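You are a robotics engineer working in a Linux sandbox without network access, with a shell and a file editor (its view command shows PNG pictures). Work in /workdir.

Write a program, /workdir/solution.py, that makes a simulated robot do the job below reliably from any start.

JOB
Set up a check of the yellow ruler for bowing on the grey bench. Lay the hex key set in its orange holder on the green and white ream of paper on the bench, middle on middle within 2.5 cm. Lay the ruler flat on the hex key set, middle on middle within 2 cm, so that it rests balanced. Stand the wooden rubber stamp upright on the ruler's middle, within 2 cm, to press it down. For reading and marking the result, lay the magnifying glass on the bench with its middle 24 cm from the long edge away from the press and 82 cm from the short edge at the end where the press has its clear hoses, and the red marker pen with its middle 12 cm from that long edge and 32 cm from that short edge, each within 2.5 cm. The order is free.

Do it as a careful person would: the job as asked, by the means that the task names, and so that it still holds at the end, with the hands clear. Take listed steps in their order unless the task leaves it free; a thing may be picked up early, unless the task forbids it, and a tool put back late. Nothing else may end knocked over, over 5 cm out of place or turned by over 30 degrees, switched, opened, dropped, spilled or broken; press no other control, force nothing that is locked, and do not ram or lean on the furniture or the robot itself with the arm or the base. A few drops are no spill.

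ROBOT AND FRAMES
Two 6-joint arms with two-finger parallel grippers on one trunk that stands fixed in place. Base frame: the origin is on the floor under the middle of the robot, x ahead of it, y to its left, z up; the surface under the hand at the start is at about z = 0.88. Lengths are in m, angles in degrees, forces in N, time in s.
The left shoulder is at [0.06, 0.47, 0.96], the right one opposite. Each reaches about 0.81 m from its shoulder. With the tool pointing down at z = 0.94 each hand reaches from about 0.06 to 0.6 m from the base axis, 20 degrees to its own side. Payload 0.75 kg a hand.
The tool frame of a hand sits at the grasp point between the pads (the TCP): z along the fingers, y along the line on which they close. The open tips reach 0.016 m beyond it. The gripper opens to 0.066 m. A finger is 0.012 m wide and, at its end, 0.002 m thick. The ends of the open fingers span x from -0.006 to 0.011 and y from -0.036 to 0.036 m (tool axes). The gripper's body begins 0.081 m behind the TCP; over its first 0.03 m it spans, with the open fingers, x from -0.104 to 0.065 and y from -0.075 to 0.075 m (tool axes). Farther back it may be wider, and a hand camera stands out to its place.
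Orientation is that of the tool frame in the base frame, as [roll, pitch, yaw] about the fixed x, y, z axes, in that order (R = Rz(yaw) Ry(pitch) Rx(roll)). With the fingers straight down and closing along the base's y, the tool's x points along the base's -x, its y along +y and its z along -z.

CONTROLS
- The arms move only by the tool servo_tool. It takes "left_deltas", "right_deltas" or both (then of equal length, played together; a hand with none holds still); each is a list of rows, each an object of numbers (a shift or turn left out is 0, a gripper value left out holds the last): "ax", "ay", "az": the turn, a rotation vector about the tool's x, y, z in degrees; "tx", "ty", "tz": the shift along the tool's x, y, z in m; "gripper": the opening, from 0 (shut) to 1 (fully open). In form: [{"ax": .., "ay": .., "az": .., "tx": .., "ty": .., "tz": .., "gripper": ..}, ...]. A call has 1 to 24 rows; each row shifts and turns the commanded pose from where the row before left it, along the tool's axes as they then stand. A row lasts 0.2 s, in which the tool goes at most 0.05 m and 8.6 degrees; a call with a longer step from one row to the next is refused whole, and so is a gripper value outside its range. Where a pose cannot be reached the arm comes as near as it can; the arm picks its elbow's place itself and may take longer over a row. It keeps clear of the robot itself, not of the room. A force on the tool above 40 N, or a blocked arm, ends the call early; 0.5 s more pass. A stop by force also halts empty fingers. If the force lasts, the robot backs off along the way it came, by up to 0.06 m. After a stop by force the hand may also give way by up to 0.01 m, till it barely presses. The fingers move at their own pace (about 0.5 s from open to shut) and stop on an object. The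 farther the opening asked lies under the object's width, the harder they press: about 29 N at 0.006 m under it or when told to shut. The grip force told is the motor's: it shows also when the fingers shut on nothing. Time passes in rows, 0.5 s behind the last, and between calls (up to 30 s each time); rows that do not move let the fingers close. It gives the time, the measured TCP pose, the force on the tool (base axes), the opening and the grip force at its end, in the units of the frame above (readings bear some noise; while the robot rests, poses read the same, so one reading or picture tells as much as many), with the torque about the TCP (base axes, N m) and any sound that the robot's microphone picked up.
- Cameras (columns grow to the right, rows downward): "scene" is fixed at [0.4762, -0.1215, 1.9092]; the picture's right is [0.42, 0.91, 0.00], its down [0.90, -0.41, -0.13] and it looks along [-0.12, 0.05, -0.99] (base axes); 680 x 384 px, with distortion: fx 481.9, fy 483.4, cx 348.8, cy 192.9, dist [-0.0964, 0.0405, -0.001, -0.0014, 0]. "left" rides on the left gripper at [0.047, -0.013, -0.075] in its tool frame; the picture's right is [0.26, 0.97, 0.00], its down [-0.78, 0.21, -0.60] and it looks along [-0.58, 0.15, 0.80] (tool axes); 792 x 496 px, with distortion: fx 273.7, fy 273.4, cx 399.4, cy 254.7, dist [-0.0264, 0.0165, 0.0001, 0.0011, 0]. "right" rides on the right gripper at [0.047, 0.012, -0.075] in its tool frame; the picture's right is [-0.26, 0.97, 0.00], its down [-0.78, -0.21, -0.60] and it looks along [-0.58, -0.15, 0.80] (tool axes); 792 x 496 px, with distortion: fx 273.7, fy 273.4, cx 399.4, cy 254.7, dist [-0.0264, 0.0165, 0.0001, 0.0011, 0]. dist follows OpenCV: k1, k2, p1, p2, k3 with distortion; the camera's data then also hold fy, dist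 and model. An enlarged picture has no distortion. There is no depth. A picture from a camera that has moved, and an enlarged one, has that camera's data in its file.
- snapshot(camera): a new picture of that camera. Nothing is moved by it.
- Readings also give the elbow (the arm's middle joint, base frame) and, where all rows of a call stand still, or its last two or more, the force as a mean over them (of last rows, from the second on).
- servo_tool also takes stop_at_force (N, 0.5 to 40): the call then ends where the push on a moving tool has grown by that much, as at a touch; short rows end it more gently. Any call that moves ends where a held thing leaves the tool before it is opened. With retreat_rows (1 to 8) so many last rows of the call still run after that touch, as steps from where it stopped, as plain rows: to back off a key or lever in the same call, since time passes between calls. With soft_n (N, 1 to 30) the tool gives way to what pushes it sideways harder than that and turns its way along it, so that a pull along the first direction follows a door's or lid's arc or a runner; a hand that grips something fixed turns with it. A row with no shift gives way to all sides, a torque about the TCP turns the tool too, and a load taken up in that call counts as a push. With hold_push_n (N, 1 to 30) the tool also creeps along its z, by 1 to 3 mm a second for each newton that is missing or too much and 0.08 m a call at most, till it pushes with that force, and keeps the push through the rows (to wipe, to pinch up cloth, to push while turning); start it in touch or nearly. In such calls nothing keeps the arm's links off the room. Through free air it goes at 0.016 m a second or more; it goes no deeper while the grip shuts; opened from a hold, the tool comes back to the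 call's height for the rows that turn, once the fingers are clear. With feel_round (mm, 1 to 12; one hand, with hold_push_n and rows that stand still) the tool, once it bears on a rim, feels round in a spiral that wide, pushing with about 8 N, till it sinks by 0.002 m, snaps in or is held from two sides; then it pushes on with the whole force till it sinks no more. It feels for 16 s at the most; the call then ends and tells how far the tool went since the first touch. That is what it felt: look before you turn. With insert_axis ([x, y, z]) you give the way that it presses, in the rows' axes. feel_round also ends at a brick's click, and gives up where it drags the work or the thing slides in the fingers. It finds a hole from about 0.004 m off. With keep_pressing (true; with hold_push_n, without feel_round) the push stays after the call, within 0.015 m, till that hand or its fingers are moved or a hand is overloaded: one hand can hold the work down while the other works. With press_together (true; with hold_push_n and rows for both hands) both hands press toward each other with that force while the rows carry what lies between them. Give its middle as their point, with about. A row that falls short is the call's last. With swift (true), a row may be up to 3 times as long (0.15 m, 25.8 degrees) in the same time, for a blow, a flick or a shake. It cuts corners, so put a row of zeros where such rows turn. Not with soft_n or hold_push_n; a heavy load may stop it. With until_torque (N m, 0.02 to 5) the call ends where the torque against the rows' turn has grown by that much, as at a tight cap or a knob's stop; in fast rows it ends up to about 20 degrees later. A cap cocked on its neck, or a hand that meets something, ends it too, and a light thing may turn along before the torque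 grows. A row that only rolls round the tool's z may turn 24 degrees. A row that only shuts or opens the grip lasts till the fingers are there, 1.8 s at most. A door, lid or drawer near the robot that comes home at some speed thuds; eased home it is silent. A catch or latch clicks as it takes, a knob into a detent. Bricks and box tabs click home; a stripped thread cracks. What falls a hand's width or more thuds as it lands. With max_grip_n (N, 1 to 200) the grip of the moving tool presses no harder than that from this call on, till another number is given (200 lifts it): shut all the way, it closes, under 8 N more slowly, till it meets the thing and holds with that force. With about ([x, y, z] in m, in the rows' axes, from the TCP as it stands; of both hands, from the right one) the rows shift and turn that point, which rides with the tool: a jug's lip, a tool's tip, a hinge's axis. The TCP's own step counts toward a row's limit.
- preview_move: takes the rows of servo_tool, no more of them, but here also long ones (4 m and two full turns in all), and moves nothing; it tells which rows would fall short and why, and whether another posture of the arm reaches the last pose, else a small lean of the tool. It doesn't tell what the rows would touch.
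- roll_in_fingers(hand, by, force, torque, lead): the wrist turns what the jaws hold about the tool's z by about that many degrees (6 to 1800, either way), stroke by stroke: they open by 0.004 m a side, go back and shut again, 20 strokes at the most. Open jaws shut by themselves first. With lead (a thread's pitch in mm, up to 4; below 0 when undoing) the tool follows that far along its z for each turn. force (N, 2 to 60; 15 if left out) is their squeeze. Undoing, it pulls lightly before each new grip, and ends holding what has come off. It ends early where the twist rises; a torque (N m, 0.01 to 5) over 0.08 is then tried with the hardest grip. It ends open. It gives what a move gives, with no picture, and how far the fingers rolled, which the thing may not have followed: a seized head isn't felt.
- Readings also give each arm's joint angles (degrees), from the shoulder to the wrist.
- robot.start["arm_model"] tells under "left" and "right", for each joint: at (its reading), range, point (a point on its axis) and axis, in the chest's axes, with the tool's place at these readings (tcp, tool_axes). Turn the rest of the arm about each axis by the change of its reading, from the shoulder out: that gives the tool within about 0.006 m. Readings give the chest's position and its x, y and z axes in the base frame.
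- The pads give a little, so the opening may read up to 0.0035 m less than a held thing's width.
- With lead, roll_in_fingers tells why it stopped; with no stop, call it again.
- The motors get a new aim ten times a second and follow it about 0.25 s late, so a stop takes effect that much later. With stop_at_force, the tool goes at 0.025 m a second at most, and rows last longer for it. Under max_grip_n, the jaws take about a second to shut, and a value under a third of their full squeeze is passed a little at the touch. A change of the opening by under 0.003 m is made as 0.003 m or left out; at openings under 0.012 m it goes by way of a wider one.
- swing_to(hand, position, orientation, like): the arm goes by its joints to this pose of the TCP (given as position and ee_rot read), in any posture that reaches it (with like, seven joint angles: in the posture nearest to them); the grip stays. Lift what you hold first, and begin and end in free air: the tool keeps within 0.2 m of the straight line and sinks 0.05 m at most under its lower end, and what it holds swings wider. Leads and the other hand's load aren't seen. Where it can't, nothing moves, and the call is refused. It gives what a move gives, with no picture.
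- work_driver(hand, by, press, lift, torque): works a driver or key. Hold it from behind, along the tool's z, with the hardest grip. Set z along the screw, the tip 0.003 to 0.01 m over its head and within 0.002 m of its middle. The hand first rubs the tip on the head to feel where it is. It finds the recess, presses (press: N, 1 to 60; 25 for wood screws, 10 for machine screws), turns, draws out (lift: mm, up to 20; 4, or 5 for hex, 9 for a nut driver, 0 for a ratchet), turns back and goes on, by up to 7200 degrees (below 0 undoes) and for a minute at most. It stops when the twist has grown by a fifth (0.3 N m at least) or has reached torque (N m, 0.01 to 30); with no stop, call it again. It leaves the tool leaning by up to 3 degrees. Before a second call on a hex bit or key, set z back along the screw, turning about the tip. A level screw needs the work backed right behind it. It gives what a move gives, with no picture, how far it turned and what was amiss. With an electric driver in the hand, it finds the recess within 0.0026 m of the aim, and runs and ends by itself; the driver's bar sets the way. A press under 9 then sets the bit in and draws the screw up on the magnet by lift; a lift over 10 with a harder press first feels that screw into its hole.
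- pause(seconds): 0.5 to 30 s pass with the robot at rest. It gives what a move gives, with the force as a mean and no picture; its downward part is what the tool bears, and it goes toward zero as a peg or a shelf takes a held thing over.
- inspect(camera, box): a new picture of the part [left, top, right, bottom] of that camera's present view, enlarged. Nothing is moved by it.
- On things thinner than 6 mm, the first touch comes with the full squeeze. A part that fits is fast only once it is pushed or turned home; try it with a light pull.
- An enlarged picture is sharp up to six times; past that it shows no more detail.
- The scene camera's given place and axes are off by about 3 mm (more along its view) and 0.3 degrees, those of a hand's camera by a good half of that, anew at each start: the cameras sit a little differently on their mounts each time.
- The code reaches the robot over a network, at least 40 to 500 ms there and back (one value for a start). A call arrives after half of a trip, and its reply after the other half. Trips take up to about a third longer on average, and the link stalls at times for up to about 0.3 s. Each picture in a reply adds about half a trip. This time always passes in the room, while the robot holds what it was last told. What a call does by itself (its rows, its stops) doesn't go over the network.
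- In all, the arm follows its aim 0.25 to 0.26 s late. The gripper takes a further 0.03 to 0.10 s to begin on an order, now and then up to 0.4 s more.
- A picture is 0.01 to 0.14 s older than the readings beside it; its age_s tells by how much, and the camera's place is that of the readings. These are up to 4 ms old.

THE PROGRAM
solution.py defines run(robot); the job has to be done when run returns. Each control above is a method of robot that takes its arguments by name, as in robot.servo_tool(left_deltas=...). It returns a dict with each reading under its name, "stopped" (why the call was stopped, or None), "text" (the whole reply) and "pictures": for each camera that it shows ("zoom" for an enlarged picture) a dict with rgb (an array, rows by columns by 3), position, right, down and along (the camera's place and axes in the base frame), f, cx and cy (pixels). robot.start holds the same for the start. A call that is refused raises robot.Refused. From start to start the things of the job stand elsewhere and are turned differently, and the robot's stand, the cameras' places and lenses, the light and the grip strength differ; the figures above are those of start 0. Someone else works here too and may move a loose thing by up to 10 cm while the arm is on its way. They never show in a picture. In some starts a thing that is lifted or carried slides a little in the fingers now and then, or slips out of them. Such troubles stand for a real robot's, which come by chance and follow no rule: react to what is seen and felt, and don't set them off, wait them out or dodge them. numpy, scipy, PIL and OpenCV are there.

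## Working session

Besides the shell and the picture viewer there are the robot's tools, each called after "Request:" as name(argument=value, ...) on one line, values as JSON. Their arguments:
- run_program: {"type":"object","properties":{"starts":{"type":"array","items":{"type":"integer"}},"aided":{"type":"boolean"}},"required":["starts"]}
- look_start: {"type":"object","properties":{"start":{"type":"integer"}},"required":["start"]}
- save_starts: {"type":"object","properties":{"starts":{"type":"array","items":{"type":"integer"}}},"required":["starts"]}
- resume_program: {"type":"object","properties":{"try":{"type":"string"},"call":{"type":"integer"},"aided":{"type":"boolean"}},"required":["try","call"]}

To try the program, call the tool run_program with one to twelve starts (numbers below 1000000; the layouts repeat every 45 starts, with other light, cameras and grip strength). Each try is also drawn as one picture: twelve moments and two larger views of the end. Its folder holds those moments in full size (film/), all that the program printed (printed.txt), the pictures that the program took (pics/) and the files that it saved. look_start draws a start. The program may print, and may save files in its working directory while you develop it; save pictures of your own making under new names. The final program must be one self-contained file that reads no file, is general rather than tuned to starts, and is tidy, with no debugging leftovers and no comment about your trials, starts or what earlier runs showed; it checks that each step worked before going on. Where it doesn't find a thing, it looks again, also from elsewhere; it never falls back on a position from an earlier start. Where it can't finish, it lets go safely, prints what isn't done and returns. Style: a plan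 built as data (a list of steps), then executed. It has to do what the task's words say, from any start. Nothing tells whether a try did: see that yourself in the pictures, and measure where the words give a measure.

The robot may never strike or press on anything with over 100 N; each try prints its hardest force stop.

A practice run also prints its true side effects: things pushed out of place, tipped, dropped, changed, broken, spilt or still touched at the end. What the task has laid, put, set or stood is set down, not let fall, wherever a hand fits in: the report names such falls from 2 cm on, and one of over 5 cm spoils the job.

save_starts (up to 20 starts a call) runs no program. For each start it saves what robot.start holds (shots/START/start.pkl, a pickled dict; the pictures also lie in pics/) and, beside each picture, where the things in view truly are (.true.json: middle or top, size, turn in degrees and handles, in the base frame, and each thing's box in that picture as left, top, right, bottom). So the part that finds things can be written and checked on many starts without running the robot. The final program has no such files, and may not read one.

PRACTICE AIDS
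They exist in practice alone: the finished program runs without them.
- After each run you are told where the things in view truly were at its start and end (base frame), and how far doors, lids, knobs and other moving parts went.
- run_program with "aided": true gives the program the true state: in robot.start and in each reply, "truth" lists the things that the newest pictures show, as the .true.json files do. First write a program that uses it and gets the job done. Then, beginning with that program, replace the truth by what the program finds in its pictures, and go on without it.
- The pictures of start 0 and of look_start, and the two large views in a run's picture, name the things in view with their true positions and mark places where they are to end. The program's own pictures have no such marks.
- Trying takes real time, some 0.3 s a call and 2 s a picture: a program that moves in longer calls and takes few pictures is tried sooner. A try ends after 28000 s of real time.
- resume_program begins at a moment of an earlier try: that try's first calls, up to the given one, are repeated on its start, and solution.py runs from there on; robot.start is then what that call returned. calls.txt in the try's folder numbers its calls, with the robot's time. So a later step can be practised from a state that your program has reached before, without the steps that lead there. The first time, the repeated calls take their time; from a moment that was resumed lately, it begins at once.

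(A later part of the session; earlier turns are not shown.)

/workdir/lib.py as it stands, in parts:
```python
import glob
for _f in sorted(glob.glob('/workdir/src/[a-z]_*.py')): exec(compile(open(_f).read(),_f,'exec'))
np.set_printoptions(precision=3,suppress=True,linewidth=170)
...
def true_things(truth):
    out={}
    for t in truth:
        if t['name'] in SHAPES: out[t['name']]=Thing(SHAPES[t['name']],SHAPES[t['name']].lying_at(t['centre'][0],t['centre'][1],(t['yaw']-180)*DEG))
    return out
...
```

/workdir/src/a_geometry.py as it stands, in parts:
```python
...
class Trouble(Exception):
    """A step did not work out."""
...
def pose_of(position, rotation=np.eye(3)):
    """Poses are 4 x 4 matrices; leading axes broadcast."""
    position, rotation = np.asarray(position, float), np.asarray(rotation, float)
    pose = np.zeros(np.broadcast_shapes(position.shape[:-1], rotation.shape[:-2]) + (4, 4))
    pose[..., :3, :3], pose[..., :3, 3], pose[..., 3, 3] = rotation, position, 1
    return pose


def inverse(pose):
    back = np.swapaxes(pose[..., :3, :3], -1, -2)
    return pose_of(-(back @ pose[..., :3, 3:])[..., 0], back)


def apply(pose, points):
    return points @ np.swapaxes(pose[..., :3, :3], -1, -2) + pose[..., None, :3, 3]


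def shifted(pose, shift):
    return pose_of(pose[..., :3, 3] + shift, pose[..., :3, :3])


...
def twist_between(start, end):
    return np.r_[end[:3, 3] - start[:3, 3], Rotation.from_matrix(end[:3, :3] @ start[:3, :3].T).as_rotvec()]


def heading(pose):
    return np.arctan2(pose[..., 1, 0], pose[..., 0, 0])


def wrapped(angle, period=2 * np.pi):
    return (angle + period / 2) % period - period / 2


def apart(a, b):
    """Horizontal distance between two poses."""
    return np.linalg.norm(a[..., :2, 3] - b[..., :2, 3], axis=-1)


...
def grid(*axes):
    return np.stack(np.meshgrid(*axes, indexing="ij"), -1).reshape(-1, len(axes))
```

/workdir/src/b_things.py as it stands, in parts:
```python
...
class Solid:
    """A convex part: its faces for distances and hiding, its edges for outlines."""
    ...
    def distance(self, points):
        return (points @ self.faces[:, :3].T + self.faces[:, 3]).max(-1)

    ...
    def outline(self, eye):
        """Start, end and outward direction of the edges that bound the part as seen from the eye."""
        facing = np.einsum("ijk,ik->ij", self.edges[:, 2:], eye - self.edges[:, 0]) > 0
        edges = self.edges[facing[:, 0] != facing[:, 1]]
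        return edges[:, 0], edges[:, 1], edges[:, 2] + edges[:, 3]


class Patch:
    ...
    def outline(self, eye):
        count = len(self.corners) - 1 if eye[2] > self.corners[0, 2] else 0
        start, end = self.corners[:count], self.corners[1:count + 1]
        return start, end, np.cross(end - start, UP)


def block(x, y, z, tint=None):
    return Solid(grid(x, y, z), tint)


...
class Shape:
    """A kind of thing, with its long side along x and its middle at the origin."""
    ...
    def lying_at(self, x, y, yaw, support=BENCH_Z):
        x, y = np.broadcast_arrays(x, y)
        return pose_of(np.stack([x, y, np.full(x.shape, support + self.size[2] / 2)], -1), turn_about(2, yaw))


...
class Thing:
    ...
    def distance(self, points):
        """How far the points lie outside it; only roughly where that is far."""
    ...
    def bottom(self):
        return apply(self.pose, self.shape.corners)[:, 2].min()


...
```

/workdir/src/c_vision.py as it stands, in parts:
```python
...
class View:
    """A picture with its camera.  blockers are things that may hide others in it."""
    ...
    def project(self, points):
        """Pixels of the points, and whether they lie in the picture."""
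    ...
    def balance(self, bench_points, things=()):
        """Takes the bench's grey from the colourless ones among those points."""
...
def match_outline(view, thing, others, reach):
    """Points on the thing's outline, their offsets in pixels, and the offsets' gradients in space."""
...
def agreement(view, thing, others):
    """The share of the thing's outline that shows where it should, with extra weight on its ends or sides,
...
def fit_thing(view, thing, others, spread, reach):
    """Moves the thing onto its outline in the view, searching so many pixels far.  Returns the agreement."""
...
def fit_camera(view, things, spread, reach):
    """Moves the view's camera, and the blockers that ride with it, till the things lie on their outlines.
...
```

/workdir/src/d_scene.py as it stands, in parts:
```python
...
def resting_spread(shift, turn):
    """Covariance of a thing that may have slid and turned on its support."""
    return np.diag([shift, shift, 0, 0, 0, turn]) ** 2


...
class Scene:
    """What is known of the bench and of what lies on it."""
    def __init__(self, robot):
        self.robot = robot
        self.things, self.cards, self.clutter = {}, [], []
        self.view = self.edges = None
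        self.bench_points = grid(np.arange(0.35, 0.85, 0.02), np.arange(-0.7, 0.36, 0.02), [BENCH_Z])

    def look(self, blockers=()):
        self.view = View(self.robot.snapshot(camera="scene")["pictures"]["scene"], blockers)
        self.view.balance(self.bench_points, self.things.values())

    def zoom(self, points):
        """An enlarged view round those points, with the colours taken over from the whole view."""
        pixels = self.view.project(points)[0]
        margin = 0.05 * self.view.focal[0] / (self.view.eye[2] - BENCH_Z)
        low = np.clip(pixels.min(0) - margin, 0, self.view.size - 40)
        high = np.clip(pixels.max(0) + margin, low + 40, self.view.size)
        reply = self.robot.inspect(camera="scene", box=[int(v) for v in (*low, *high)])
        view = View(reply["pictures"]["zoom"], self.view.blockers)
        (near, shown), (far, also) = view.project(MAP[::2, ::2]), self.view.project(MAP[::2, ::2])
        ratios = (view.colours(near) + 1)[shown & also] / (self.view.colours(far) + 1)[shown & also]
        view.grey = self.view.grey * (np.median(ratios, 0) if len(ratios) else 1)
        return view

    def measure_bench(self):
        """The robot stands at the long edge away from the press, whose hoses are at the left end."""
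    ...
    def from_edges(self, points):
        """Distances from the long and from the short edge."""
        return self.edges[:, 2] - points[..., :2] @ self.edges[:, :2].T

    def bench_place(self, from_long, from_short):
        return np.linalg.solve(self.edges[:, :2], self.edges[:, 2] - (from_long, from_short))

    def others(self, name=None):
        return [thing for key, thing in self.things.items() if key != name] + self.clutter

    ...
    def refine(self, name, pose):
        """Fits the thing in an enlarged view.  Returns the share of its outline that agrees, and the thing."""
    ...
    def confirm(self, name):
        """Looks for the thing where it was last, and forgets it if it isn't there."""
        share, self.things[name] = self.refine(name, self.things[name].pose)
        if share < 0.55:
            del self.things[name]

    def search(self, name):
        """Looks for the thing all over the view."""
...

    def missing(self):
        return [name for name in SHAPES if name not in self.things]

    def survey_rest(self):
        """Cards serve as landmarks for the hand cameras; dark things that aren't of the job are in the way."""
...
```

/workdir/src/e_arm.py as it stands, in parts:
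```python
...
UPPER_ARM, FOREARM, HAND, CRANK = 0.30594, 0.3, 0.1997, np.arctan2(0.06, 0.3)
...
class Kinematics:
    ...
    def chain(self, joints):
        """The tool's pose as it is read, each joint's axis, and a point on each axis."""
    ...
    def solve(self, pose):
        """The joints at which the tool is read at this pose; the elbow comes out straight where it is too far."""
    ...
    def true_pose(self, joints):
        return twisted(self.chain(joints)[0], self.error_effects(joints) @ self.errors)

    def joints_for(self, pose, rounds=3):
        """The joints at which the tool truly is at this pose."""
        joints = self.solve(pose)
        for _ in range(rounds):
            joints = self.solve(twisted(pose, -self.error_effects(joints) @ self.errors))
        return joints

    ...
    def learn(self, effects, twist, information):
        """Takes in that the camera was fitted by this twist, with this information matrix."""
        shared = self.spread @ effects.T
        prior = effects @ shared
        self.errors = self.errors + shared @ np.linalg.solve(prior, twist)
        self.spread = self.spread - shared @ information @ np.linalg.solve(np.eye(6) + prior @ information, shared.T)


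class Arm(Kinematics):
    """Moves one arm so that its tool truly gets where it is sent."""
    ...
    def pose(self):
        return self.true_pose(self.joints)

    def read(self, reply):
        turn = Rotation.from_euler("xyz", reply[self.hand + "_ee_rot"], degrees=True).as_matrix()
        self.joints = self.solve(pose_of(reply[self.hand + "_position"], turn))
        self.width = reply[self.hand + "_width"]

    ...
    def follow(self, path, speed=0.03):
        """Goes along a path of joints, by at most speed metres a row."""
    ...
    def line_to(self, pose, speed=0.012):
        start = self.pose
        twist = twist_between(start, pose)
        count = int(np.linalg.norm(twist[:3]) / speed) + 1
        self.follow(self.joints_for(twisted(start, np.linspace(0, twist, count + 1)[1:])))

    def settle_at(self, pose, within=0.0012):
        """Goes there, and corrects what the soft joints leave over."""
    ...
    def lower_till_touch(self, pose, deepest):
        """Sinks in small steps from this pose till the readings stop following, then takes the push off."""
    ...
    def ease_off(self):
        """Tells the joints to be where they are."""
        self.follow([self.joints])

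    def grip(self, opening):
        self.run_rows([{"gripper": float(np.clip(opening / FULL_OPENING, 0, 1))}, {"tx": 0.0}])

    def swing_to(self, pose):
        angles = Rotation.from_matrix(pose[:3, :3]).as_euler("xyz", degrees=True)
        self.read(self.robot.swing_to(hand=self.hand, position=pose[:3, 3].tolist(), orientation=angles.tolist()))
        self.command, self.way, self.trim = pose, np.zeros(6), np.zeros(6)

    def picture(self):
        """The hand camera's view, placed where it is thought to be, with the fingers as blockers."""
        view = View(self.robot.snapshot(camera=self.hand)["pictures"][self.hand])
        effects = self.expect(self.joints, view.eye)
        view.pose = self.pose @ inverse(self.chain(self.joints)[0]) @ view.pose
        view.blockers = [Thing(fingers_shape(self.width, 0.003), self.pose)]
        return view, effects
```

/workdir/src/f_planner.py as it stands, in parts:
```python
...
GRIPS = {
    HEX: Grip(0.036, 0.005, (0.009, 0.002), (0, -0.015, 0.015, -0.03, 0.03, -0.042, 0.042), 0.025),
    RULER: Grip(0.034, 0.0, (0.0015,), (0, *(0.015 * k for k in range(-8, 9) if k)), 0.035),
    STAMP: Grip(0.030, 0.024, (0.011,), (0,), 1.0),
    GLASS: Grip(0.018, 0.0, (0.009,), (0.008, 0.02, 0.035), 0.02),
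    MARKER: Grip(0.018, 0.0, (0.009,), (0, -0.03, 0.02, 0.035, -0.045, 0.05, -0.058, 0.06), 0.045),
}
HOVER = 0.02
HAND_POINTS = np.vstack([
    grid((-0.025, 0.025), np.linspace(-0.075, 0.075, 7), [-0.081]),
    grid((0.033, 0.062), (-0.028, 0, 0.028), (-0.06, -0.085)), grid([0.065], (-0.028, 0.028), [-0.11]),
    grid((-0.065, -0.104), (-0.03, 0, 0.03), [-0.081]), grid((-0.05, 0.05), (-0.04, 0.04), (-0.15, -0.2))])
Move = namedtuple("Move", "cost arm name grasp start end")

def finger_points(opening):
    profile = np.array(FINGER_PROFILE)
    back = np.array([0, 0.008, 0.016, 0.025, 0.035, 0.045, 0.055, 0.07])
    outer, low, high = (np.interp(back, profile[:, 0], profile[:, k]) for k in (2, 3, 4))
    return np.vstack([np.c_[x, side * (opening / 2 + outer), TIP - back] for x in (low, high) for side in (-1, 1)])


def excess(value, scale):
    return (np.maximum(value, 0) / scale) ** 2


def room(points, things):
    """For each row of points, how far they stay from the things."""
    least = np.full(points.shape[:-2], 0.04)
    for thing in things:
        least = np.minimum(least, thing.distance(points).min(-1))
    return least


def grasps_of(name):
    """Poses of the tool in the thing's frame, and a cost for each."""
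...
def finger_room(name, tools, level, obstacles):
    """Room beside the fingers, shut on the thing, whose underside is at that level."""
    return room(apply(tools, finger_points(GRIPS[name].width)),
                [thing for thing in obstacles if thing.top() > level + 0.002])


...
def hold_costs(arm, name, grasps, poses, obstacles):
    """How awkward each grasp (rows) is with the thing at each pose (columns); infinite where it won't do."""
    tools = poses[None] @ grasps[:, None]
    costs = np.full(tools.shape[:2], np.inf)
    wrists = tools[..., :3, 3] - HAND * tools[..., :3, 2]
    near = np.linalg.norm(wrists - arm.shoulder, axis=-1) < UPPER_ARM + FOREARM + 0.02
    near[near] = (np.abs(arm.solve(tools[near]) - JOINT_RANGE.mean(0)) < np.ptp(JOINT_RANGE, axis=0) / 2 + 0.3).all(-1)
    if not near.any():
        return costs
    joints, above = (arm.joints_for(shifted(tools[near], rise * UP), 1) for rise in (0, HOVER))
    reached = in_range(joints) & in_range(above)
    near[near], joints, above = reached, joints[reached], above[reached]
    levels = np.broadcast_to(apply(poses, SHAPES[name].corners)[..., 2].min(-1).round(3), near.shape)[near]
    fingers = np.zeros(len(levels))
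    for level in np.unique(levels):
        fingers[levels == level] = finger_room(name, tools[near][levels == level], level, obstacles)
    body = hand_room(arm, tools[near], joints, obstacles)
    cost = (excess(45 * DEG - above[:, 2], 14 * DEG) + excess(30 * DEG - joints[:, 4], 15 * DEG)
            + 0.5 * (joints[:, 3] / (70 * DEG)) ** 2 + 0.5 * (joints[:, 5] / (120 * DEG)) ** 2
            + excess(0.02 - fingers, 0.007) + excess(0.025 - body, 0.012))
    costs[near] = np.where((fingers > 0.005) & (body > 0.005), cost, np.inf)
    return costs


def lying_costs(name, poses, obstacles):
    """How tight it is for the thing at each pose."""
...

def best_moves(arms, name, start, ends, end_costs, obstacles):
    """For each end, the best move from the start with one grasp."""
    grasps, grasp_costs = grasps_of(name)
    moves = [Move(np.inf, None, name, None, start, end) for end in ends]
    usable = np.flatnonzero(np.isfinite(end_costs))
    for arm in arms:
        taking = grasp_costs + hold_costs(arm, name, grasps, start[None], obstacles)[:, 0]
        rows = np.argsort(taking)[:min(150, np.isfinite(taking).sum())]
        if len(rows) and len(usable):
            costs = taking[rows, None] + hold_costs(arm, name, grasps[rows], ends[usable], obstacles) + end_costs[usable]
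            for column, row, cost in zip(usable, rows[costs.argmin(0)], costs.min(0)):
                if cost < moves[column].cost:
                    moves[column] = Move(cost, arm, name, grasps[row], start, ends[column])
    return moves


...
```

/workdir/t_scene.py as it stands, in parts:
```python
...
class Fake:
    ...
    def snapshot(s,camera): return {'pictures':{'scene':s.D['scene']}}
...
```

```bash
cd /workdir && python3 - <<'E'
p='src/f_planner.py'; s=open(p).read()
a=s.index('def best_moves')
s=s[:a]+'''def best_moves(name, takings, ends, end_costs, obstacles):
    """For each end, the best move there.  takings lists arms with their grasps and what each costs to take."""
    moves = [Move(np.inf, None, name, None, end) for end in ends]
    usable = np.flatnonzero(np.isfinite(end_costs))
    for arm, grasps, taking in takings:
        rows = np.argsort(taking)[:min(150, np.isfinite(taking).sum())]
        if len(rows) and len(usable):
            costs = taking[rows, None] + hold_costs(arm, name, grasps[rows], ends[usable], obstacles) + end_costs[usable]
            for column, row, cost in zip(usable, rows[costs.argmin(0)], costs.min(0)):
                if cost < moves[column].cost:
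                    moves[column] = Move(cost, arm, name, grasps[row], ends[column])
    return moves


def onward_costs(arms, name, starts, ends, end_costs, obstacles):
    """For each start, the cost of the best move to any of the ends."""
    grasps, grasp_costs = grasps_of(name)
    best, usable = np.full(len(starts), np.inf), np.isfinite(end_costs)
    for arm in arms if usable.any() else ():
        laying = grasp_costs + (hold_costs(arm, name, grasps, ends[usable], obstacles) + end_costs[usable]).min(1)
        rows = np.argsort(laying)[:min(24, np.isfinite(laying).sum())]
        if len(rows):
            best = np.minimum(best, (laying[rows, None] + hold_costs(arm, name, grasps[rows], starts, obstacles)).min(0))
    return best


def route(arm, goal, load, obstacles):
    """Joints along a low way to the goal, or to straight above it where it is tight there.  The hand and
    its load (points in the tool frame) pass over everything by a margin."""
    start, end = arm.joints, arm.joints_for(goal)
    count = int(max(apart(arm.pose, goal) / 0.015, np.abs(end - start).max() / (4 * DEG))) + 3
    points = np.vstack([load, HAND_POINTS])
    for margin, fold in grid((0.025, 0.018, 0.011), DEG * np.array([0, 20, 40])):
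        bow = np.outer(np.sin(np.linspace(0, np.pi, count)), (0, -fold / 2, fold, 0, 0, 0))
        poses = arm.true_pose(np.linspace(start, end, count) + bow)
        poses[:, 2, 3] = np.linspace(arm.pose[2, 3], goal[2, 3], count)
        for _ in range(60):
            spots = apply(poses, points)
            tight = np.minimum(room(spots, obstacles), spots[..., 2].min(-1) - BENCH_Z) < margin
            if not tight.any():
                break
            poses[np.convolve(tight, np.ones(5))[2:-2] > 0, 2, 3] += 0.004
        rising = [shifted(arm.pose, rise * UP) for rise in np.arange(0.01, poses[0, 2, 3] - arm.pose[2, 3], 0.01)]
        path = arm.joints_for(np.array([*rising, *poses]))
        if (path[:, 2] > CRANK + 7 * DEG).all() and np.abs(np.diff(path, axis=0)).max() < 45 * DEG:
            return path
    raise Trouble(f"there is no free way for the {arm.hand} hand")
'''
s=s.replace('''Move = namedtuple("Move", "cost arm name grasp start end")''','''Move = namedtuple("Move", "cost arm name grasp end")''')
s=s.replace("HOVER = 0.02\n","")
s=s.replace("for rise in (0, HOVER))","for rise in (0, overlap(name) + 0.015))")
s=s.replace('''def excess(''','''def overlap(name):
    """How far the tips reach below the thing's top."""
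    return SHAPES[name].size[2] / 2 - GRIPS[name].height + GRIPS[name].depths[0]


def excess(''')
open(p,'w').write(s)

p='src/e_arm.py'; s=open(p).read()
s+='''
    def bulk(self):
        """The hand and the forearm, roughly, for what they hide from the scene camera."""
        elbow, wrist = self.chain(self.joints)[2][2:4]
        box = grid((-0.05, 0.05), (-0.05, 0.05), (-0.05, 0.05))
        hand = apply(self.pose, np.vstack([1.15 * HAND_POINTS, finger_points(FULL_OPENING)]))
        return Thing(Shape((0, 0, 0), [Solid(hand), Solid(np.vstack([box + elbow, box + wrist])),
                                       Solid(np.vstack([box + elbow, box + self.shoulder]))]), np.eye(4))
'''
open(p,'w').write(s)

p='src/d_scene.py'; s=open(p).read()
s=s.replace('''        self.view = self.edges = None
''','''        self.view = self.edges = self.camera = None
''')
s=s.replace('''    def look(self, blockers=()):
        self.view = View(self.robot.snapshot(camera="scene")["pictures"]["scene"], blockers)
        self.view.balance(self.bench_points, self.things.values())
''','''    def look(self, blockers=()):
        self.take_view(View(self.robot.snapshot(camera="scene")["pictures"]["scene"], blockers), "scene")

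    def take_view(self, view, camera):
        self.view, self.camera = view.balance(self.bench_points, self.others()), camera
''')
s=s.replace('''        pixels = self.view.project(points)[0]
        margin''','''        if self.camera != "scene":
            return self.view
        pixels = self.view.project(points)[0]
        margin''')
s=s.replace('''        share, self.things[name] = self.refine(name, self.things[name].pose)
        if share < 0.55:
            del self.things[name]
''','''        if agreement(self.view, self.things[name], self.others(name)) is not None:
            share, self.things[name] = self.refine(name, self.things[name].pose)
            if share < 0.55:
                del self.things[name]
''')
s=s.replace('''    def missing(self):
        return [name for name in SHAPES if name not in self.things]

''','''    def out_of_place(self, view):
        """The things that the view should show, but doesn't."""
        shares = {name: agreement(view, thing, self.others(name)) for name, thing in self.things.items()}
        return [name for name, share in shares.items() if share is not None and share < 0.25]

    def lying_on(self, name):
        """The things that rest on that one."""
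        base = self.things[name]
        return [key for key, thing in self.things.items() if key != name and abs(thing.bottom() - base.top()) < 0.0035
                and base.distance(np.array([[*thing.pose[:2, 3], base.pose[2, 3]]]))[0] < 0.012]

''')
open(p,'w').write(s)
E
cat > src/g_job.py <<'E'

# ------------------------------------------------------------------------------------- the job

# A step lays a thing on another thing, or at distances from the bench's long and short edge.  It counts as
# done within the first distance (a good part of what is allowed), and may aim off by the second for room or reach.
Step = namedtuple("Step", "name onto within leeway")
PLAN = [
    Step(HEX, REAM, 0.019, 0.012),
    Step(MARKER, (0.12, 0.32), 0.021, 0.018),
    Step(RULER, HEX, 0.011, 0.0),
    Step(STAMP, RULER, 0.011, 0.0),
    Step(GLASS, (0.24, 0.82), 0.021, 0.018),
]
EASY, DETOUR, MOST_TRIES = 5.0, 4.0, 24
YAWS = DEG * np.arange(0, 360, 10)
Load = namedtuple("Load", "arm name grasp")


def crossing_costs(ruler_yaws, hex_yaws):
    """The ruler lies safest across both rails of the key holder."""
    angle = np.abs(wrapped(ruler_yaws - hex_yaws, np.pi))
    return np.where(angle > 28 * DEG, excess(65 * DEG - angle, 22 * DEG), np.inf)


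class Job:
    def __init__(self, robot):
        self.scene = Scene(robot)
        self.arms = [Arm(robot, "left"), Arm(robot, "right")]
        self.load = None

    # ---- seeing

    def missing(self):
        return [name for name in SHAPES if name not in self.scene.things and not (self.load and name == self.load.name)]

    def survey(self):
        """Brings the scene up to date, with the hand cameras too where the scene camera doesn't suffice."""
        scene, first = self.scene, not self.scene.things
        scene.look([self.load.arm.bulk()] if self.load else [])
        if scene.edges is None:
            scene.measure_bench()
            scene.take_view(scene.view, "scene")
        for name in [name for name in SHAPES if name in scene.things]:
            scene.confirm(name)
        for name in self.missing():
            scene.search(name)
        if first:
            scene.survey_rest()
        for arm in self.arms if not self.load else ():
            for lookout in arm.lookouts:
                if not self.missing():
                    break
                self.travel(arm, lookout)
                scene.take_view(self.look(arm), arm.hand)
                for name in self.missing():
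                    scene.search(name)
            self.park(arm)
        if self.missing():
            raise Trouble("not to be seen: " + ", ".join(self.missing()))

    def look(self, arm):
        """Matches the hand camera to the scene and learns the arm's errors from that.  Returns the view."""
        scene = self.scene
        view, effects = arm.picture()
        if self.load:
            view.blockers.append(Thing(SHAPES[self.load.name], arm.pose @ inverse(self.load.grasp)))
        view.balance(scene.bench_points, scene.others())
        spread, start = effects @ arm.spread @ effects.T, view.pose
        doubt = np.sqrt(np.trace(spread[:3, :3])) / (view.eye[2] - BENCH_Z) + np.sqrt(np.trace(spread[3:, 3:]))
        information, share = fit_camera(view, [*scene.things.values(), *scene.cards], spread,
                                        int(np.clip(2 * doubt * view.focal[0], 20, 60)))
        if share < 0.45:
            raise Trouble(f"the {arm.hand} camera doesn't show the things where they were")
        arm.learn(effects, twist_between(start, view.pose), information)
        return view

    def look_at(self, arm, name):
        """Looks from the hand, checks that nothing was moved, and brings that thing's pose up to date."""
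        view = self.look(arm)
        moved = self.scene.out_of_place(view)
        if name in self.scene.things:
            thing = Thing(SHAPES[name], self.scene.things[name].pose)
            if fit_thing(view, thing, self.scene.others(name), resting_spread(0.004, 0.05), 14) > 0.5:
                self.scene.things[name] = thing
                moved = [other for other in moved if other != name]
        if moved:
            raise Trouble("not where it was: " + ", ".join(moved))
        return view

    def look_at_load(self, view):
        """Finds how the thing sits in the fingers now."""
        arm, name, grasp = self.load
        thing = view.blockers.pop()
        axes = np.kron(np.eye(2), arm.pose[:3, :3])
        spread = axes @ np.diag([0.008, 0.002, 0.006, 0.01, 0.08, 0.02]) ** 2 @ axes.T
        if fit_thing(view, thing, [], spread, 30) > 0.5:
            self.load = Load(arm, name, inverse(thing.pose) @ arm.pose)

    # ---- choosing

    def goal(self, step):
        """The place for the thing's middle, and the level of what it rests on there."""
        if step.onto in SHAPES:
            base = self.scene.things[step.onto]
            return base.pose[:2, 3], base.top()
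        return self.scene.bench_place(*step.onto), BENCH_Z

    def is_done(self, step):
        things = self.scene.things
        if step.name not in things or not self.is_ready(step):
            return False
        (place, level), thing = self.goal(step), things[step.name]
        return (np.linalg.norm(thing.pose[:2, 3] - place) < step.within and abs(thing.bottom() - level) < 0.0025
                and thing.pose[2, 2] > 0.99)

    def is_ready(self, step):
        if step.onto in SHAPES and step.onto not in self.scene.things:
            return False
        return all(self.is_done(earlier) for earlier in PLAN if earlier.name == step.onto)

    def takings(self, name, obstacles):
        if self.load and self.load.name == name:
            return [(self.load.arm, self.load.grasp[None], np.zeros(1))]
        grasps, costs = grasps_of(name)
        start = self.scene.things[name].pose[None]
        return [(arm, grasps, costs + hold_costs(arm, name, grasps, start, obstacles)[:, 0]) for arm in self.arms]

    def ends(self, step, obstacles):
        """Poses that would fulfil the step, with their costs."""
        (x, y), level = self.goal(step)
        rings = [(0, 0)] + [(radius, angle) for radius in np.arange(0.006, step.leeway + 1e-6, 0.006)
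                            for angle in np.arange(0, 2 * np.pi - 1e-6, np.pi / (3 if radius < 0.01 else 6))]
        ring, yaw = grid(np.arange(len(rings)), YAWS).T
        radius, angle = np.array(rings)[ring.astype(int)].T
        poses = SHAPES[step.name].lying_at(x + radius * np.cos(angle), y + radius * np.sin(angle), yaw, level)
        costs = (radius / 0.008) ** 2 + lying_costs(step.name, poses, obstacles)
        if step.name == HEX:
            costs += (crossing_costs(YAWS, yaw[:, None]) + self.ruler_costs(x, y, level + SHAPES[HEX].size[2])).min(1)
        elif step.name == RULER:
            costs += crossing_costs(yaw, heading(self.scene.things[HEX].pose))
        elif step.name == STAMP:
            costs += 0.6 * np.sin(yaw - heading(self.scene.things[RULER].pose)) ** 2
        return poses, costs

    def ruler_costs(self, x, y, level):
        """How much harder than at the best it will be to lay the ruler there, for each yaw."""
        poses, obstacles = SHAPES[RULER].lying_at(x + 0 * YAWS, y, YAWS, level), [self.scene.things[REAM]]
        grasps, costs = grasps_of(RULER)
        direct, relayed = ([move.cost for move in best_moves(RULER, takings, poses, 0 * YAWS, obstacles)] for takings in (
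            self.takings(RULER, obstacles), [(arm, grasps, costs + DETOUR) for arm in self.arms]))
        costs = np.minimum(np.minimum(direct, relayed), 50)
        return costs - costs.min()

    def spare_places(self, name, obstacles):
        """Free poses on the bench and on the ream, with their costs."""
        x, y, yaw = grid(np.arange(0.28, 0.62, 0.04), np.arange(-0.5, 0.51, 0.05), YAWS[::2]).T
        ream, places = self.scene.things[REAM], np.c_[x, y, 0 * x]
        on_ream = (np.abs(apply(inverse(ream.pose), places)[:, :2]) < ream.shape.size[:2] / 2 - 0.045).all(1)
        on_ream &= name not in (MARKER, GLASS)
        poses = SHAPES[name].lying_at(x, y, yaw, np.where(on_ream, ream.top(), BENCH_Z))
        poses = poses[self.scene.from_edges(places).min(1) > 0.06]
        return poses, lying_costs(name, poses, obstacles)

    def direct_move(self, step, obstacles):
        return min(best_moves(step.name, self.takings(step.name, obstacles), *self.ends(step, obstacles), obstacles),
                   key=lambda move: move.cost)

    def move_aside(self, name, obstacles, onward):
        """The best move to a spare place; onward gives the later cost of each."""
        places, costs = self.spare_places(name, obstacles)
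        places, costs = places[np.isfinite(costs)], costs[np.isfinite(costs)]
        costs += DETOUR + onward(places)
        costs[np.argsort(costs)[500:]] = np.inf
        return min(best_moves(name, self.takings(name, obstacles), places, costs, obstacles), key=lambda move: move.cost)

    def relay_move(self, step, obstacles):
        """A move to where the other hand, or another grasp, can take the thing on."""
        ends = self.ends(step, obstacles)
        return self.move_aside(step.name, obstacles,
                               lambda places: onward_costs(self.arms, step.name, places, *ends, obstacles))

    def clearing_move(self, name):
        """A move that only takes the thing, or what lies on it, away from the others."""
        while name in self.scene.things and self.scene.lying_on(name):
            name = self.scene.lying_on(name)[0]
        things = [thing for key, thing in self.scene.things.items() if key != REAM]
        goals = np.array([self.goal(step)[0] for step in PLAN if self.is_ready(step)])

        def crowding(places):
            gaps = np.linalg.norm(places[:, None, :2, 3] - goals, axis=-1).min(1)
            return excess(0.2 - gaps, 0.04) + sum(excess(0.15 - apart(places, thing.pose), 0.04) for thing in things)

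        return self.move_aside(name, self.scene.others(name), crowding)

    def next_move(self):
        """The first open step that is easy, else the least hard way on."""
        scene = self.scene
        steps = [step for step in PLAN if self.is_ready(step) and not self.is_done(step)
                 and not (self.load and step.name != self.load.name)]
        free = [step for step in steps if self.load or not scene.lying_on(step.name)]
        moves = []
        for step in free:
            moves.append(self.direct_move(step, scene.others(step.name)))
            if moves[-1].cost < EASY:
                return moves[-1]
        moves += [self.relay_move(step, scene.others(step.name)) for step in free]
        if not any(np.isfinite(move.cost) for move in moves):
            moves = [self.clearing_move(name) for name in self.in_the_way(steps)]
        if not any(np.isfinite(move.cost) for move in moves):
            raise Trouble("no way was found to go on")
        return min(moves, key=lambda move: move.cost)

    def in_the_way(self, steps):
        """Things without which one of the steps could be done."""
        scene = self.scene
        if self.load:
            return [self.load.name]
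        return [name for step in steps for name in scene.lying_on(step.name)] or [
            name for name in GRIPS for step in steps if name not in (step.name, step.onto) and np.isfinite(
                self.direct_move(step, [thing for thing in scene.others(step.name)
                                        if thing is not scene.things[name]]).cost)]

    # ---- moving

    def travel(self, arm, goal):
        points = finger_points(arm.width)
        if self.load:
            points = np.vstack([points, apply(inverse(self.load.grasp), SHAPES[self.load.name].skin)])
        arm.trim = np.zeros(6)
        arm.follow(route(arm, goal, points, self.scene.others()), 0.02 if self.load else 0.035)

    def park(self, arm):
        if apart(arm.chain(arm.joints)[0], arm.rest_pose) > 0.05:
            self.travel(arm, arm.rest_pose)
            arm.swing_to(arm.rest_pose)

    def opening(self, name, tool, level):
        """Wide enough to be safe, with as much room outside the fingers as between them and the thing."""
        gap = finger_room(name, tool[None], level, self.scene.others(name))[0] / 2
        return GRIPS[name].width + 2 * np.clip(gap, 0.0035, 0.011)

    def check_load(self):
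        arm, name, _ = self.load
        if abs(arm.width - GRIPS[name].width + 0.001) > 0.006:
            raise Trouble(f"the {name} is not in the {arm.hand} hand")

    def take(self, move):
        arm, name, things = move.arm, move.name, self.scene.things
        if not arm.seen_at.any():
            self.travel(arm, arm.lookouts[0])
            self.look_at(arm, name)

        def tool(rise):
            return shifted(things[name].pose @ move.grasp, rise * UP)

        arm.grip(self.opening(name, tool(0), things[name].bottom()))
        self.travel(arm, tool(overlap(name) + 0.015))
        for rise in (None, overlap(name) + 0.006):
            self.look_at(arm, name)
            arm.settle_at(tool(arm.pose[2, 3] - tool(0)[2, 3]))
            if rise:
                arm.line_to(tool(rise))
        if overlap(name) < SHAPES[name].size[2] - 0.002:
            arm.line_to(tool(0.003))
            if arm.pose[2, 3] > tool(0.01)[2, 3]:
                raise Trouble(f"the fingers don't get down beside the {name}")
            arm.settle_at(tool(0), 0.002)
        else:
            arm.settle_at(tool(0.006))
            if not arm.lower_till_touch(tool(0.006), 0.02):
                raise Trouble(f"the fingers don't touch down beside the {name}")
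            arm.ease_off()
        arm.grip(0)
        self.load = Load(arm, name, move.grasp)
        self.check_load()
        del things[name]

    def lay(self, move, base):
        arm, name, things = move.arm, move.name, self.scene.things
        relative = inverse(things[base].pose) @ move.end if base else None

        def tool(rise):
            return shifted((things[base].pose @ relative if base else move.end) @ self.load.grasp, rise * UP)

        self.travel(arm, tool(0.018))
        for rise in (0.012, 0.006):
            self.check_load()
            self.look_at_load(self.look_at(arm, base))
            arm.settle_at(tool(arm.pose[2, 3] - tool(0)[2, 3]))
            arm.line_to(tool(rise))
        arm.settle_at(tool(0.006))
        if not arm.lower_till_touch(tool(0.006), 0.022):
            raise Trouble(f"the {name} doesn't touch down")
        arm.ease_off()
        self.check_load()
        things[name] = Thing(SHAPES[name], tool(0) @ inverse(self.load.grasp))
        self.let_go()

    def let_go(self):
        arm, name, _ = self.load
        arm.grip(self.opening(name, arm.pose, self.scene.things[name].bottom()))
        self.load = None
        arm.line_to(shifted(arm.pose, (overlap(name) + 0.008) * UP), 0.008)

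    def recover(self):
        """After trouble: an empty hand opens a little, and a loaded one gets out of the scene camera's way."""
        if self.load:
            arm, name, grasp = self.load
            if name in self.scene.things or arm.width < GRIPS[name].width - 0.007:
                arm.grip(arm.width + 0.012)
                self.load = None
            else:
                self.travel(arm, pose_of(arm.pose[:3, 3] * (0.5, 0.5, 1) + (0.2, 0.5 * arm.shoulder[1], 0.04),
                                         arm.pose[:3, :3]))

    def run(self):
        for arm in self.arms:
            arm.swing_to(arm.rest_pose)
        for _ in range(MOST_TRIES):
            try:
                for arm in self.arms:
                    if not (self.load and self.load.arm is arm):
                        self.park(arm)
                self.survey()
                if all(self.is_done(step) for step in PLAN):
                    break
                move = self.next_move()
                print(f"The {move.arm.hand} hand moves the {move.name}.")
                if not self.load:
                    self.take(move)
                level = apply(move.end, SHAPES[move.name].corners)[:, 2].min()
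                self.lay(move, next((name for name, thing in self.scene.things.items()
                                     if abs(thing.top() - level) < 0.001), None))
            except Trouble as trouble:
                print(f"Trouble: {trouble}.")
                self.recover()
        left = [step.name for step in PLAN if not self.is_done(step)]
        print("Not done: " + ", ".join(left) + "." if left else "All is done.")


def run(robot):
    Job(robot).run()
E
cat > t_plan.py <<'E'
from lib import *
import json,pickle,sys,time
class R0:
    start={h+k:v for h in('left','right') for k,v in(('_position',[.1,.28 if h=='left' else -.28,1.12]),('_ee_rot',[180,0,180]),('_width',.066))}
def setup(s):
    tr=json.load(open(f'shots/{s}/pics/000_scene.true.json'))['things']; b=[t for t in tr if t['name']=='layout bench'][0]['top']
    J=Job(R0()); S=J.scene; S.things=true_things(tr); S.edges=np.array([(-1,0,.35-b[0]),(0,1,b[1]+.8)])
    S.clutter=[Thing(Shape((0,0,0),[block((-.12,.12),(-.1625,.1625),(0,.032))]),pose_of((b[0]+.045,b[1]-.165,.88)))]
    for a in J.arms: a.joints=a.solve(a.rest_pose)
    return J
def desc(m):
    z=m.grasp[:3,2]; lean=np.arccos(-z[2])/DEG*np.sign(-m.grasp[2,0] or 1)
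    return f"{m.name[:3]}/{m.arm.hand[0]} c{m.cost:.1f} l{lean:.0f} s{m.grasp[0,3]*1e3:.0f} y{wrapped(heading(m.end))/DEG:.0f}"
def sim(J):
    o=''
    for k in range(10):
        if all(J.is_done(st) for st in PLAN): return o
        try:
            m=J.next_move(); st=[x for x in PLAN if x.name==m.name][0]; off=np.linalg.norm(m.end[:2,3]-J.goal(st)[0])
            o+=desc(m)+(f' o{off*1e3:.0f}' if off>.001 else '')+' | '
            a=m.arm; T=J.scene.things; fp=finger_points(.05)
            route(a,shifted(T[m.name].pose@m.grasp,(overlap(m.name)+.015)*UP),fp,J.scene.others())
            a.joints=a.joints_for(T[m.name].pose@m.grasp); del T[m.name]
            route(a,shifted(m.end@m.grasp,.018*UP),np.vstack([fp,apply(inverse(m.grasp),SHAPES[m.name].skin)]),J.scene.others())
            T[m.name]=Thing(SHAPES[m.name],m.end); a.joints=a.joints_for(shifted(m.end@m.grasp,(overlap(m.name)+.008)*UP))
            route(a,a.rest_pose,fp,J.scene.others()); a.joints=a.solve(a.rest_pose)
        except Trouble as e: return o+' !!! '+str(e)
    return o+' !!! loop'
if __name__=='__main__':
    for s in eval(sys.argv[1]):
        t0=time.time(); print(s,sim(setup(s)),round(time.time()-t0),flush=True)
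E
export OMP_NUM_THREADS=1 OPENBLAS_NUM_THREADS=1; python3 t_plan.py 'range(0,35,2)' > p0.txt 2>&1 & python3 t_plan.py 'range(1,35,2)' > p1.txt 2>&1; wait; sort -n p0.txt p1.txt
```

```text
0 mar/l c3.0 l23 s-45 y-120 o6 | mag/r c2.3 l30 s7 y40 o6 |  !!! no way was found to go on 5
1 hex/l c0.6 l30 s-1 y-40 | mar/l c0.2 l15 s1 y-20 | rul/r c1.2 l38 s-18 y50 | mag/r c1.9 l30 s7 y50 o6 | rub/r c4.7 l0 s2 y20 o248 | rub/l c0.7 l45 s-1 y40 |  8
2 hex/l c0.9 l38 s-2 y-50 | mar/l c0.0 l0 s2 y-30 | rul/r c0.4 l23 s1 y40 | rub/r c0.5 l38 s-2 y30 | mag/r c1.9 l0 s10 y-90 o6 |  8
3 hex/l c1.5 l45 s-3 y-50 | mar/l c0.2 l15 s1 y-20 | rul/r c2.4 l23 s-44 y40 | rub/r c0.6 l30 s-1 y30 | mag/r c1.9 l0 s10 y-90 o6 |  5
4 hex/l c1.6 l38 s-17 y-50 | mar/l c0.3 l0 s2 y0 | rul/r c1.8 l8 s-42 y40 | rub/r c0.3 l23 s-0 y30 | mag/r c1.9 l0 s10 y-90 o6 |  7
5 hex/l c1.4 l38 s-17 y-50 | mar/l c0.2 l-7 s2 y20 | rul/r c0.4 l23 s1 y40 | rub/r c0.4 l30 s-1 y30 | mag/r c1.9 l0 s10 y-90 o6 |  7
6 hex/l c0.3 l23 s0 y-50 | mar/l c0.2 l0 s2 y0 | rul/r c0.9 l30 s-16 y50 | rub/r c0.9 l45 s-2 y40 | mag/r c1.9 l30 s7 y50 o6 |  9
7 hex/l c1.9 l23 s-15 y-50 | mar/l c0.0 l0 s2 y-40 | rul/r c2.8 l30 s-46 y50 | rub/r c0.3 l30 s-1 y40 | mag/r c2.0 l0 s10 y-90 o6 |  9
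8 hex/l c0.6 l30 s-1 y-40 | mar/l c0.2 l15 s1 y-20 | rul/r c1.2 l38 s-18 y50 | mag/r c2.4 l30 s7 y50 o6 | rub/r c4.7 l0 s2 y20 o248 | rub/l c0.7 l45 s-1 y40 |  5
9 mar/l c1.9 l0 s2 y50 o6 | mag/r c1.9 l0 s10 y-90 o6 | hex/l c7.9 l0 s2 y-40 o263 | hex/l c0.6 l38 s-2 y-50 | rul/r c0.7 l30 s-1 y40 | rub/r c1.2 l38 s-2 y30 |  8
10 hex/l c0.1 l0 s2 y-80 | mar/l c0.0 l0 s2 y-30 | mag/r c2.1 l0 s10 y-90 o6 | rul/l c7.0 l-15 s-31 y-150 |  !!! there is no free way for the left hand 11
11 hex/l c0.7 l23 s0 y-50 | mar/l c0.1 l0 s2 y-50 | rul/r c1.5 l8 s27 y-130 | rub/r c0.2 l23 s-0 y30 | mag/r c2.0 l0 s10 y-90 o6 |  8
12 hex/l c4.1 l38 s-18 y-50 o6 | mar/l c0.0 l0 s2 y-50 | rul/r c0.9 l30 s-16 y40 | mag/r c2.0 l30 s7 y50 o6 | rub/r c4.7 l0 s2 y-20 o545 | rub/r c0.7 l45 s-2 y30 |  14
13 hex/l c1.4 l38 s-2 y-70 | mar/l c0.0 l0 s2 y-40 | mag/r c1.9 l30 s7 y50 o6 | rul/r c4.9 l8 s3 y100 o369 | rul/l c0.6 l38 s3 y170 | rub/l c1.3 l52 s-1 y20 |  11
14 hex/l c1.4 l38 s-17 y-50 | mar/l c0.1 l8 s2 y0 | rul/r c0.7 l30 s-1 y40 | rub/r c0.8 l45 s-2 y40 | mag/r c1.9 l0 s10 y-90 o6 |  7
15 hex/l c0.7 l30 s-1 y-50 | mar/l c0.2 l8 s2 y-10 | rul/r c2.4 l23 s1 y50 | rub/r c0.7 l38 s-2 y40 | mag/r c2.0 l0 s10 y-90 o6 |  7
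16 hex/l c4.8 l23 s-14 y-60 | mar/l c0.7 l8 s-28 y-20 | rul/r c0.1 l8 s3 y50 | rub/r c0.1 l15 s1 y50 | mag/r c1.9 l0 s10 y-90 o6 |  7
17 hex/l c1.8 l45 s18 y140 | mar/l c0.0 l0 s2 y-50 | rul/r c1.9 l38 s-33 y40 | mag/r c2.0 l30 s7 y50 o6 | rub/r c5.4 l0 s2 y40 o304 | rub/l c1.4 l60 s0 y40 |  15
18 hex/l c0.5 l23 s0 y-40 | mar/l c0.1 l8 s2 y-80 | rul/r c1.7 l38 s-33 y50 | rub/l c0.9 l52 s-1 y40 | mag/r c1.9 l30 s7 y50 o6 |  8
19 hex/l c1.0 l38 s-2 y-60 | mar/l c0.0 l0 s2 y-50 | rul/r c3.9 l30 s-31 y50 | rub/r c0.1 l15 s1 y50 | mag/r c2.0 l0 s10 y-90 o6 |  9
20 hex/l c0.4 l15 s1 y10 | mar/l c0.1 l15 s1 y-20 | rul/l c0.4 l23 s1 y-60 | rub/l c1.1 l38 s-1 y-50 | mag/r c1.7 l30 s7 y50 o6 |  7
21 hex/l c0.4 l23 s0 y-50 | mar/l c0.4 l-7 s22 y20 | rul/r c1.1 l23 s-1 y-130 | rub/r c0.7 l38 s-2 y40 | mag/r c2.0 l30 s7 y50 o6 |  7
22 mar/l c0.0 l8 s2 y-60 | mag/r c2.0 l30 s7 y50 o6 | hex/l c5.1 l0 s2 y-100 o346 | hex/r c1.0 l38 s2 y-180 | rul/r c1.0 l30 s-16 y60 | rub/r c1.1 l38 s-2 y40 |  11
23 hex/l c1.6 l-15 s18 y-170 | rul/l c1.6 l38 s-18 y-50 | mag/r c1.9 l30 s7 y50 o6 | rub/r c4.9 l38 s-2 y40 o303 | rub/l c0.4 l30 s1 y120 |  !!! no way was found to go on 3
24 hex/l c1.5 l23 s-15 y-50 | mar/l c0.0 l0 s2 y-40 | mag/r c1.9 l30 s7 y50 o6 | rul/r c6.9 l15 s-87 y50 | rub/r c2.1 l38 s-2 y20 |  7
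25 hex/l c1.0 l30 s-1 y-50 | mar/l c0.0 l8 s2 y-40 | rul/r c0.3 l23 s1 y50 | rub/r c0.3 l30 s-1 y40 | mag/r c2.0 l30 s7 y50 o6 |  9
26 hex/l c0.5 l30 s-1 y-50 | mar/l c0.0 l0 s2 y-40 | mag/r c2.0 l0 s10 y-90 o6 | rul/r c9.2 l38 s-93 y50 | rub/r c0.3 l30 s-1 y40 |  9
27 hex/l c0.8 l30 s-1 y-50 | mar/l c0.0 l0 s2 y-40 | rul/l c4.2 l45 s-35 y20 | mag/r c2.1 l0 s10 y-90 o6 | rub/r c4.4 l0 s1 y0 o269 | rub/l c0.4 l38 s-1 y20 |  8
28 hex/l c1.9 l38 s-17 y-50 | mar/l c0.2 l8 s2 y-10 | rul/r c1.4 l23 s-29 y40 | rub/r c0.5 l38 s-2 y30 | mag/r c1.9 l0 s10 y-90 o6 |  5
29 hex/l c4.3 l23 s-15 y-40 | rul/r c1.8 l38 s18 y-130 | mag/r c2.0 l0 s10 y-90 o6 | rub/r c4.2 l0 s1 y20 o249 | rub/l c0.2 l23 s0 y50 | mar/l c6.9 l23 s-45 y0 o12 |  12
30 hex/l c0.8 l38 s-2 y-50 | mar/l c0.2 l15 s1 y-20 | rul/r c0.8 l30 s-16 y40 | rub/r c0.9 l45 s-2 y40 | mag/r c1.9 l0 s10 y-90 o6 |  5
31 hex/l c0.3 l15 s1 y-50 | mar/l c3.6 l-22 s39 y30 o12 | rul/r c0.9 l30 s-16 y50 | rub/r c0.7 l38 s-2 y40 | mag/r c1.9 l30 s7 y50 o6 |  3
32 hex/l c0.6 l30 s-1 y-50 | mar/l c0.0 l0 s2 y-50 | rul/r c1.9 l38 s-33 y50 | rub/r c0.3 l30 s-1 y40 | mag/r c2.0 l0 s10 y-90 o6 |  9
33 hex/l c0.8 l30 s-1 y-10 | mar/l c0.1 l15 s1 y-20 | mag/r c2.0 l0 s10 y-90 o6 | rul/r c14.3 l38 s-123 y50 | rub/r c1.4 l52 s-3 y50 |  4
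34 hex/l c1.5 l45 s-3 y-50 | mar/l c0.0 l0 s2 y-50 | rul/r c0.1 l8 s3 y40 | rub/r c0.1 l15 s1 y40 | mag/r c1.9 l0 s10 y-90 o6 |  7
```

```bash
cd /workdir
cat > build.py <<'E'
import glob,sys
s=''.join(open(f).read()+('\n' if i else '') for i,f in enumerate(sorted(glob.glob('/workdir/src/[a-z]_*.py'))))
import re
s=re.sub(r'\n{2,}(# -{10,} [a-z ]+\n)',r'\n\n\n\1',s).rstrip()+'\n'
if 'dev' in sys.argv: s+='\n\n'+open('/workdir/dev_hooks.py').read()
open('/workdir/solution.py','w').write(s); compile(s,'solution.py','exec'); print(len(s.splitlines()),'lines')
E
cat > dev_hooks.py <<'E'
# ---- DEV
import pickle,time,traceback
np.set_printoptions(precision=1,suppress=True,linewidth=170)
LOG=open('dev.txt','w'); ST=dict(n=0,t=0,truth={},calls=0); U=np.r_[[1e3]*3,[1/DEG]*3]
def log(*a): print(f"[{ST['calls']} t{ST['t']:.0f}]",*a,file=LOG,flush=True)
_print=print
def print(*a,**k):
    if 'file' not in k: log('>>>',*a)
    if 'file' in k or not str(a[0]).startswith('The '): _print(*a,**k)
class Spy:
    def __init__(s,r): s.r=r; s.start=r.start
    def __getattr__(s,n):
        if n=='Refused': return s.r.Refused
        def f(**k):
            o=getattr(s.r,n)(**k); ST['calls']+=1
            if 't' in o: ST['t']=o['t']; ST['last']=o
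            for t in o.get('truth') or []: ST['truth'][t['name']]=t
            if o.get('stopped') or 'hear' in o.get('text','') or 'sound' in o.get('text',''): log('STOP/SOUND',n,o.get('stopped'),o['text'][:300].replace('\n',' / '))
            return o
        return f
def draw(view,things):
    im=view.image[:,:,::-1].astype('u1').copy()
    for b in view.blockers:
        for s in b.shape.solids:
            a,e,_=s.outline(apply(inverse(b.pose),view.eye[None])[0])
            for p,q in zip(apply(b.pose,a),apply(b.pose,e)):
                px,ok=view.project(p+np.linspace(0,1,20)[:,None]*(q-p))
                for u in px[ok]: cv2.circle(im,tuple(u.round().astype(int)),0,(255,255,0),-1)
    for t in things:
        pts,off,_=match_outline(view,t,[o for o in things if o is not t],6)
        for u,o in zip(view.project(pts)[0],off):
            cv2.circle(im,tuple(u.round().astype(int)),1,(0,0,255) if not np.isfinite(o) else (255,0,0) if abs(o)<2.5 else (255,0,255),-1)
    return im
def save(view,things,tag):
    ST['n']+=1; cv2.imwrite(f"v{ST['n']:03d}_{tag}.jpg",draw(view,things),[1,80]); return ST['n']
def wrap(cls,name):
    def deco(f):
        old=getattr(cls,name); setattr(cls,name,lambda self,*a,**k:f(old,self,*a,**k))
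    return deco
_fc=fit_camera
def fit_camera(view,things,spread,reach):
    p=view.pose; info,share=_fc(view,things,spread,reach); n=save(view,things,'hand')
    post=np.linalg.inv(np.linalg.inv(spread)+info)
    log(f'  look v{n} reach {reach} share {share:.2f} moved',twist_between(p,view.pose)*U,'sd',np.sqrt(np.diag(post))*U,'grey',view.grey.round()); return info,share
@wrap(Job,'look_at')
def _(old,s,arm,name):
    b=s.scene.things.get(name); v=old(s,arm,name)
    log('    shares',{k[:3]:round(float(a),2) for k,t in s.scene.things.items() if (a:=agreement(v,t,s.scene.others(k))) is not None},'target moved',(twist_between(b.pose,s.scene.things[name].pose)*U)[[0,1,5]] if b else '')
    return v
@wrap(Job,'look_at_load')
def _(old,s,view):
    g=s.load.grasp; old(s,view); t=Thing(SHAPES[s.load.name],s.load.arm.pose@inverse(s.load.grasp))
    n=save(view,[t],'load'); log(f'    load v{n} share',agreement(view,t,[]),'change in tool axes',twist_between(inverse(g),inverse(s.load.grasp))*U,'width %.1f'%(s.load.arm.width*1e3))
@wrap(Job,'survey')
def _(old,s):
    try: old(s)
    finally:
        n=save(s.scene.view,list(s.scene.things.values()),'scene'); o=''
        for k,t in s.scene.things.items():
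            o+=f' {k[:3]}:{t.pose[0,3]:.3f},{t.pose[1,3]:.3f},{t.bottom():.3f},{heading(t.pose)/DEG:.0f}'
            if k in ST['truth']: o+=str((t.pose[:3,3]-ST['truth'][k]['centre'])*1e3)
        log(f'survey v{n}',o); log('   miss',{st.name[:3]:round(1e3*float(np.linalg.norm(s.scene.things[st.name].pose[:2,3]-s.goal(st)[0]))) for st in PLAN if st.name in s.scene.things and s.is_ready(st)})
@wrap(Job,'next_move')
def _(old,s):
    m=old(s); z=m.grasp[:3,2]
    log(f"MOVE {m.name} {m.arm.hand} cost {m.cost:.1f} lean {np.arccos(-z[2])/DEG*np.sign(-m.grasp[2,0] or 1):.0f} s {m.grasp[0,3]*1e3:.0f} to",m.end[:3,3]*1e3,f"yaw {heading(m.end)/DEG:.0f}"); return m
@wrap(Arm,'settle_at')
def _(old,s,pose,*a):
    c=ST['calls']; old(s,pose,*a); log('    settled in',ST['calls']-c,twist_between(pose,s.pose)*U,'trim',s.trim/DEG*10)
@wrap(Arm,'line_to')
def _(old,s,pose,*a):
    d=twist_between(s.pose,pose)[:3]*1e3; old(s,pose,*a); log('      line',d,'off',twist_between(pose,s.pose)*U)
@wrap(Job,'travel')
def _(old,s,arm,goal):
    old(s,arm,goal); log('  travelled',arm.hand,'off',twist_between(goal,arm.pose)*U,'q',(arm.joints/DEG).round())
@wrap(Arm,'follow')
def _(old,s,path,*a):
    old(s,path,*a)
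    if 'zs' in ST: ST['zs'].append(s.pose[:3,3]*1e3)
@wrap(Arm,'lower_till_touch')
def _(old,s,pose,deep):
    ST['zs']=[s.pose[:3,3]*1e3]
    try: return old(s,pose,deep)
    finally:
        z=np.array(ST.pop('zs'))-pose[:3,3]*1e3; log('    touch z',z[:,2]+6,'xy',z[-1,:2])
@wrap(Arm,'grip')
def _(old,s,o):
    p=s.pose; old(s,o); log(f'    grip {o*1e3:.1f} -> {s.width*1e3:.1f} f',ST['last'][s.hand+'_grasp_force'],'moved',twist_between(p,s.pose)*U)
def run(robot):
    try: Job(Spy(robot)).run()
    except Exception: log(traceback.format_exc()); raise
E
python3 build.py dev
```

```text
1463 lines
```

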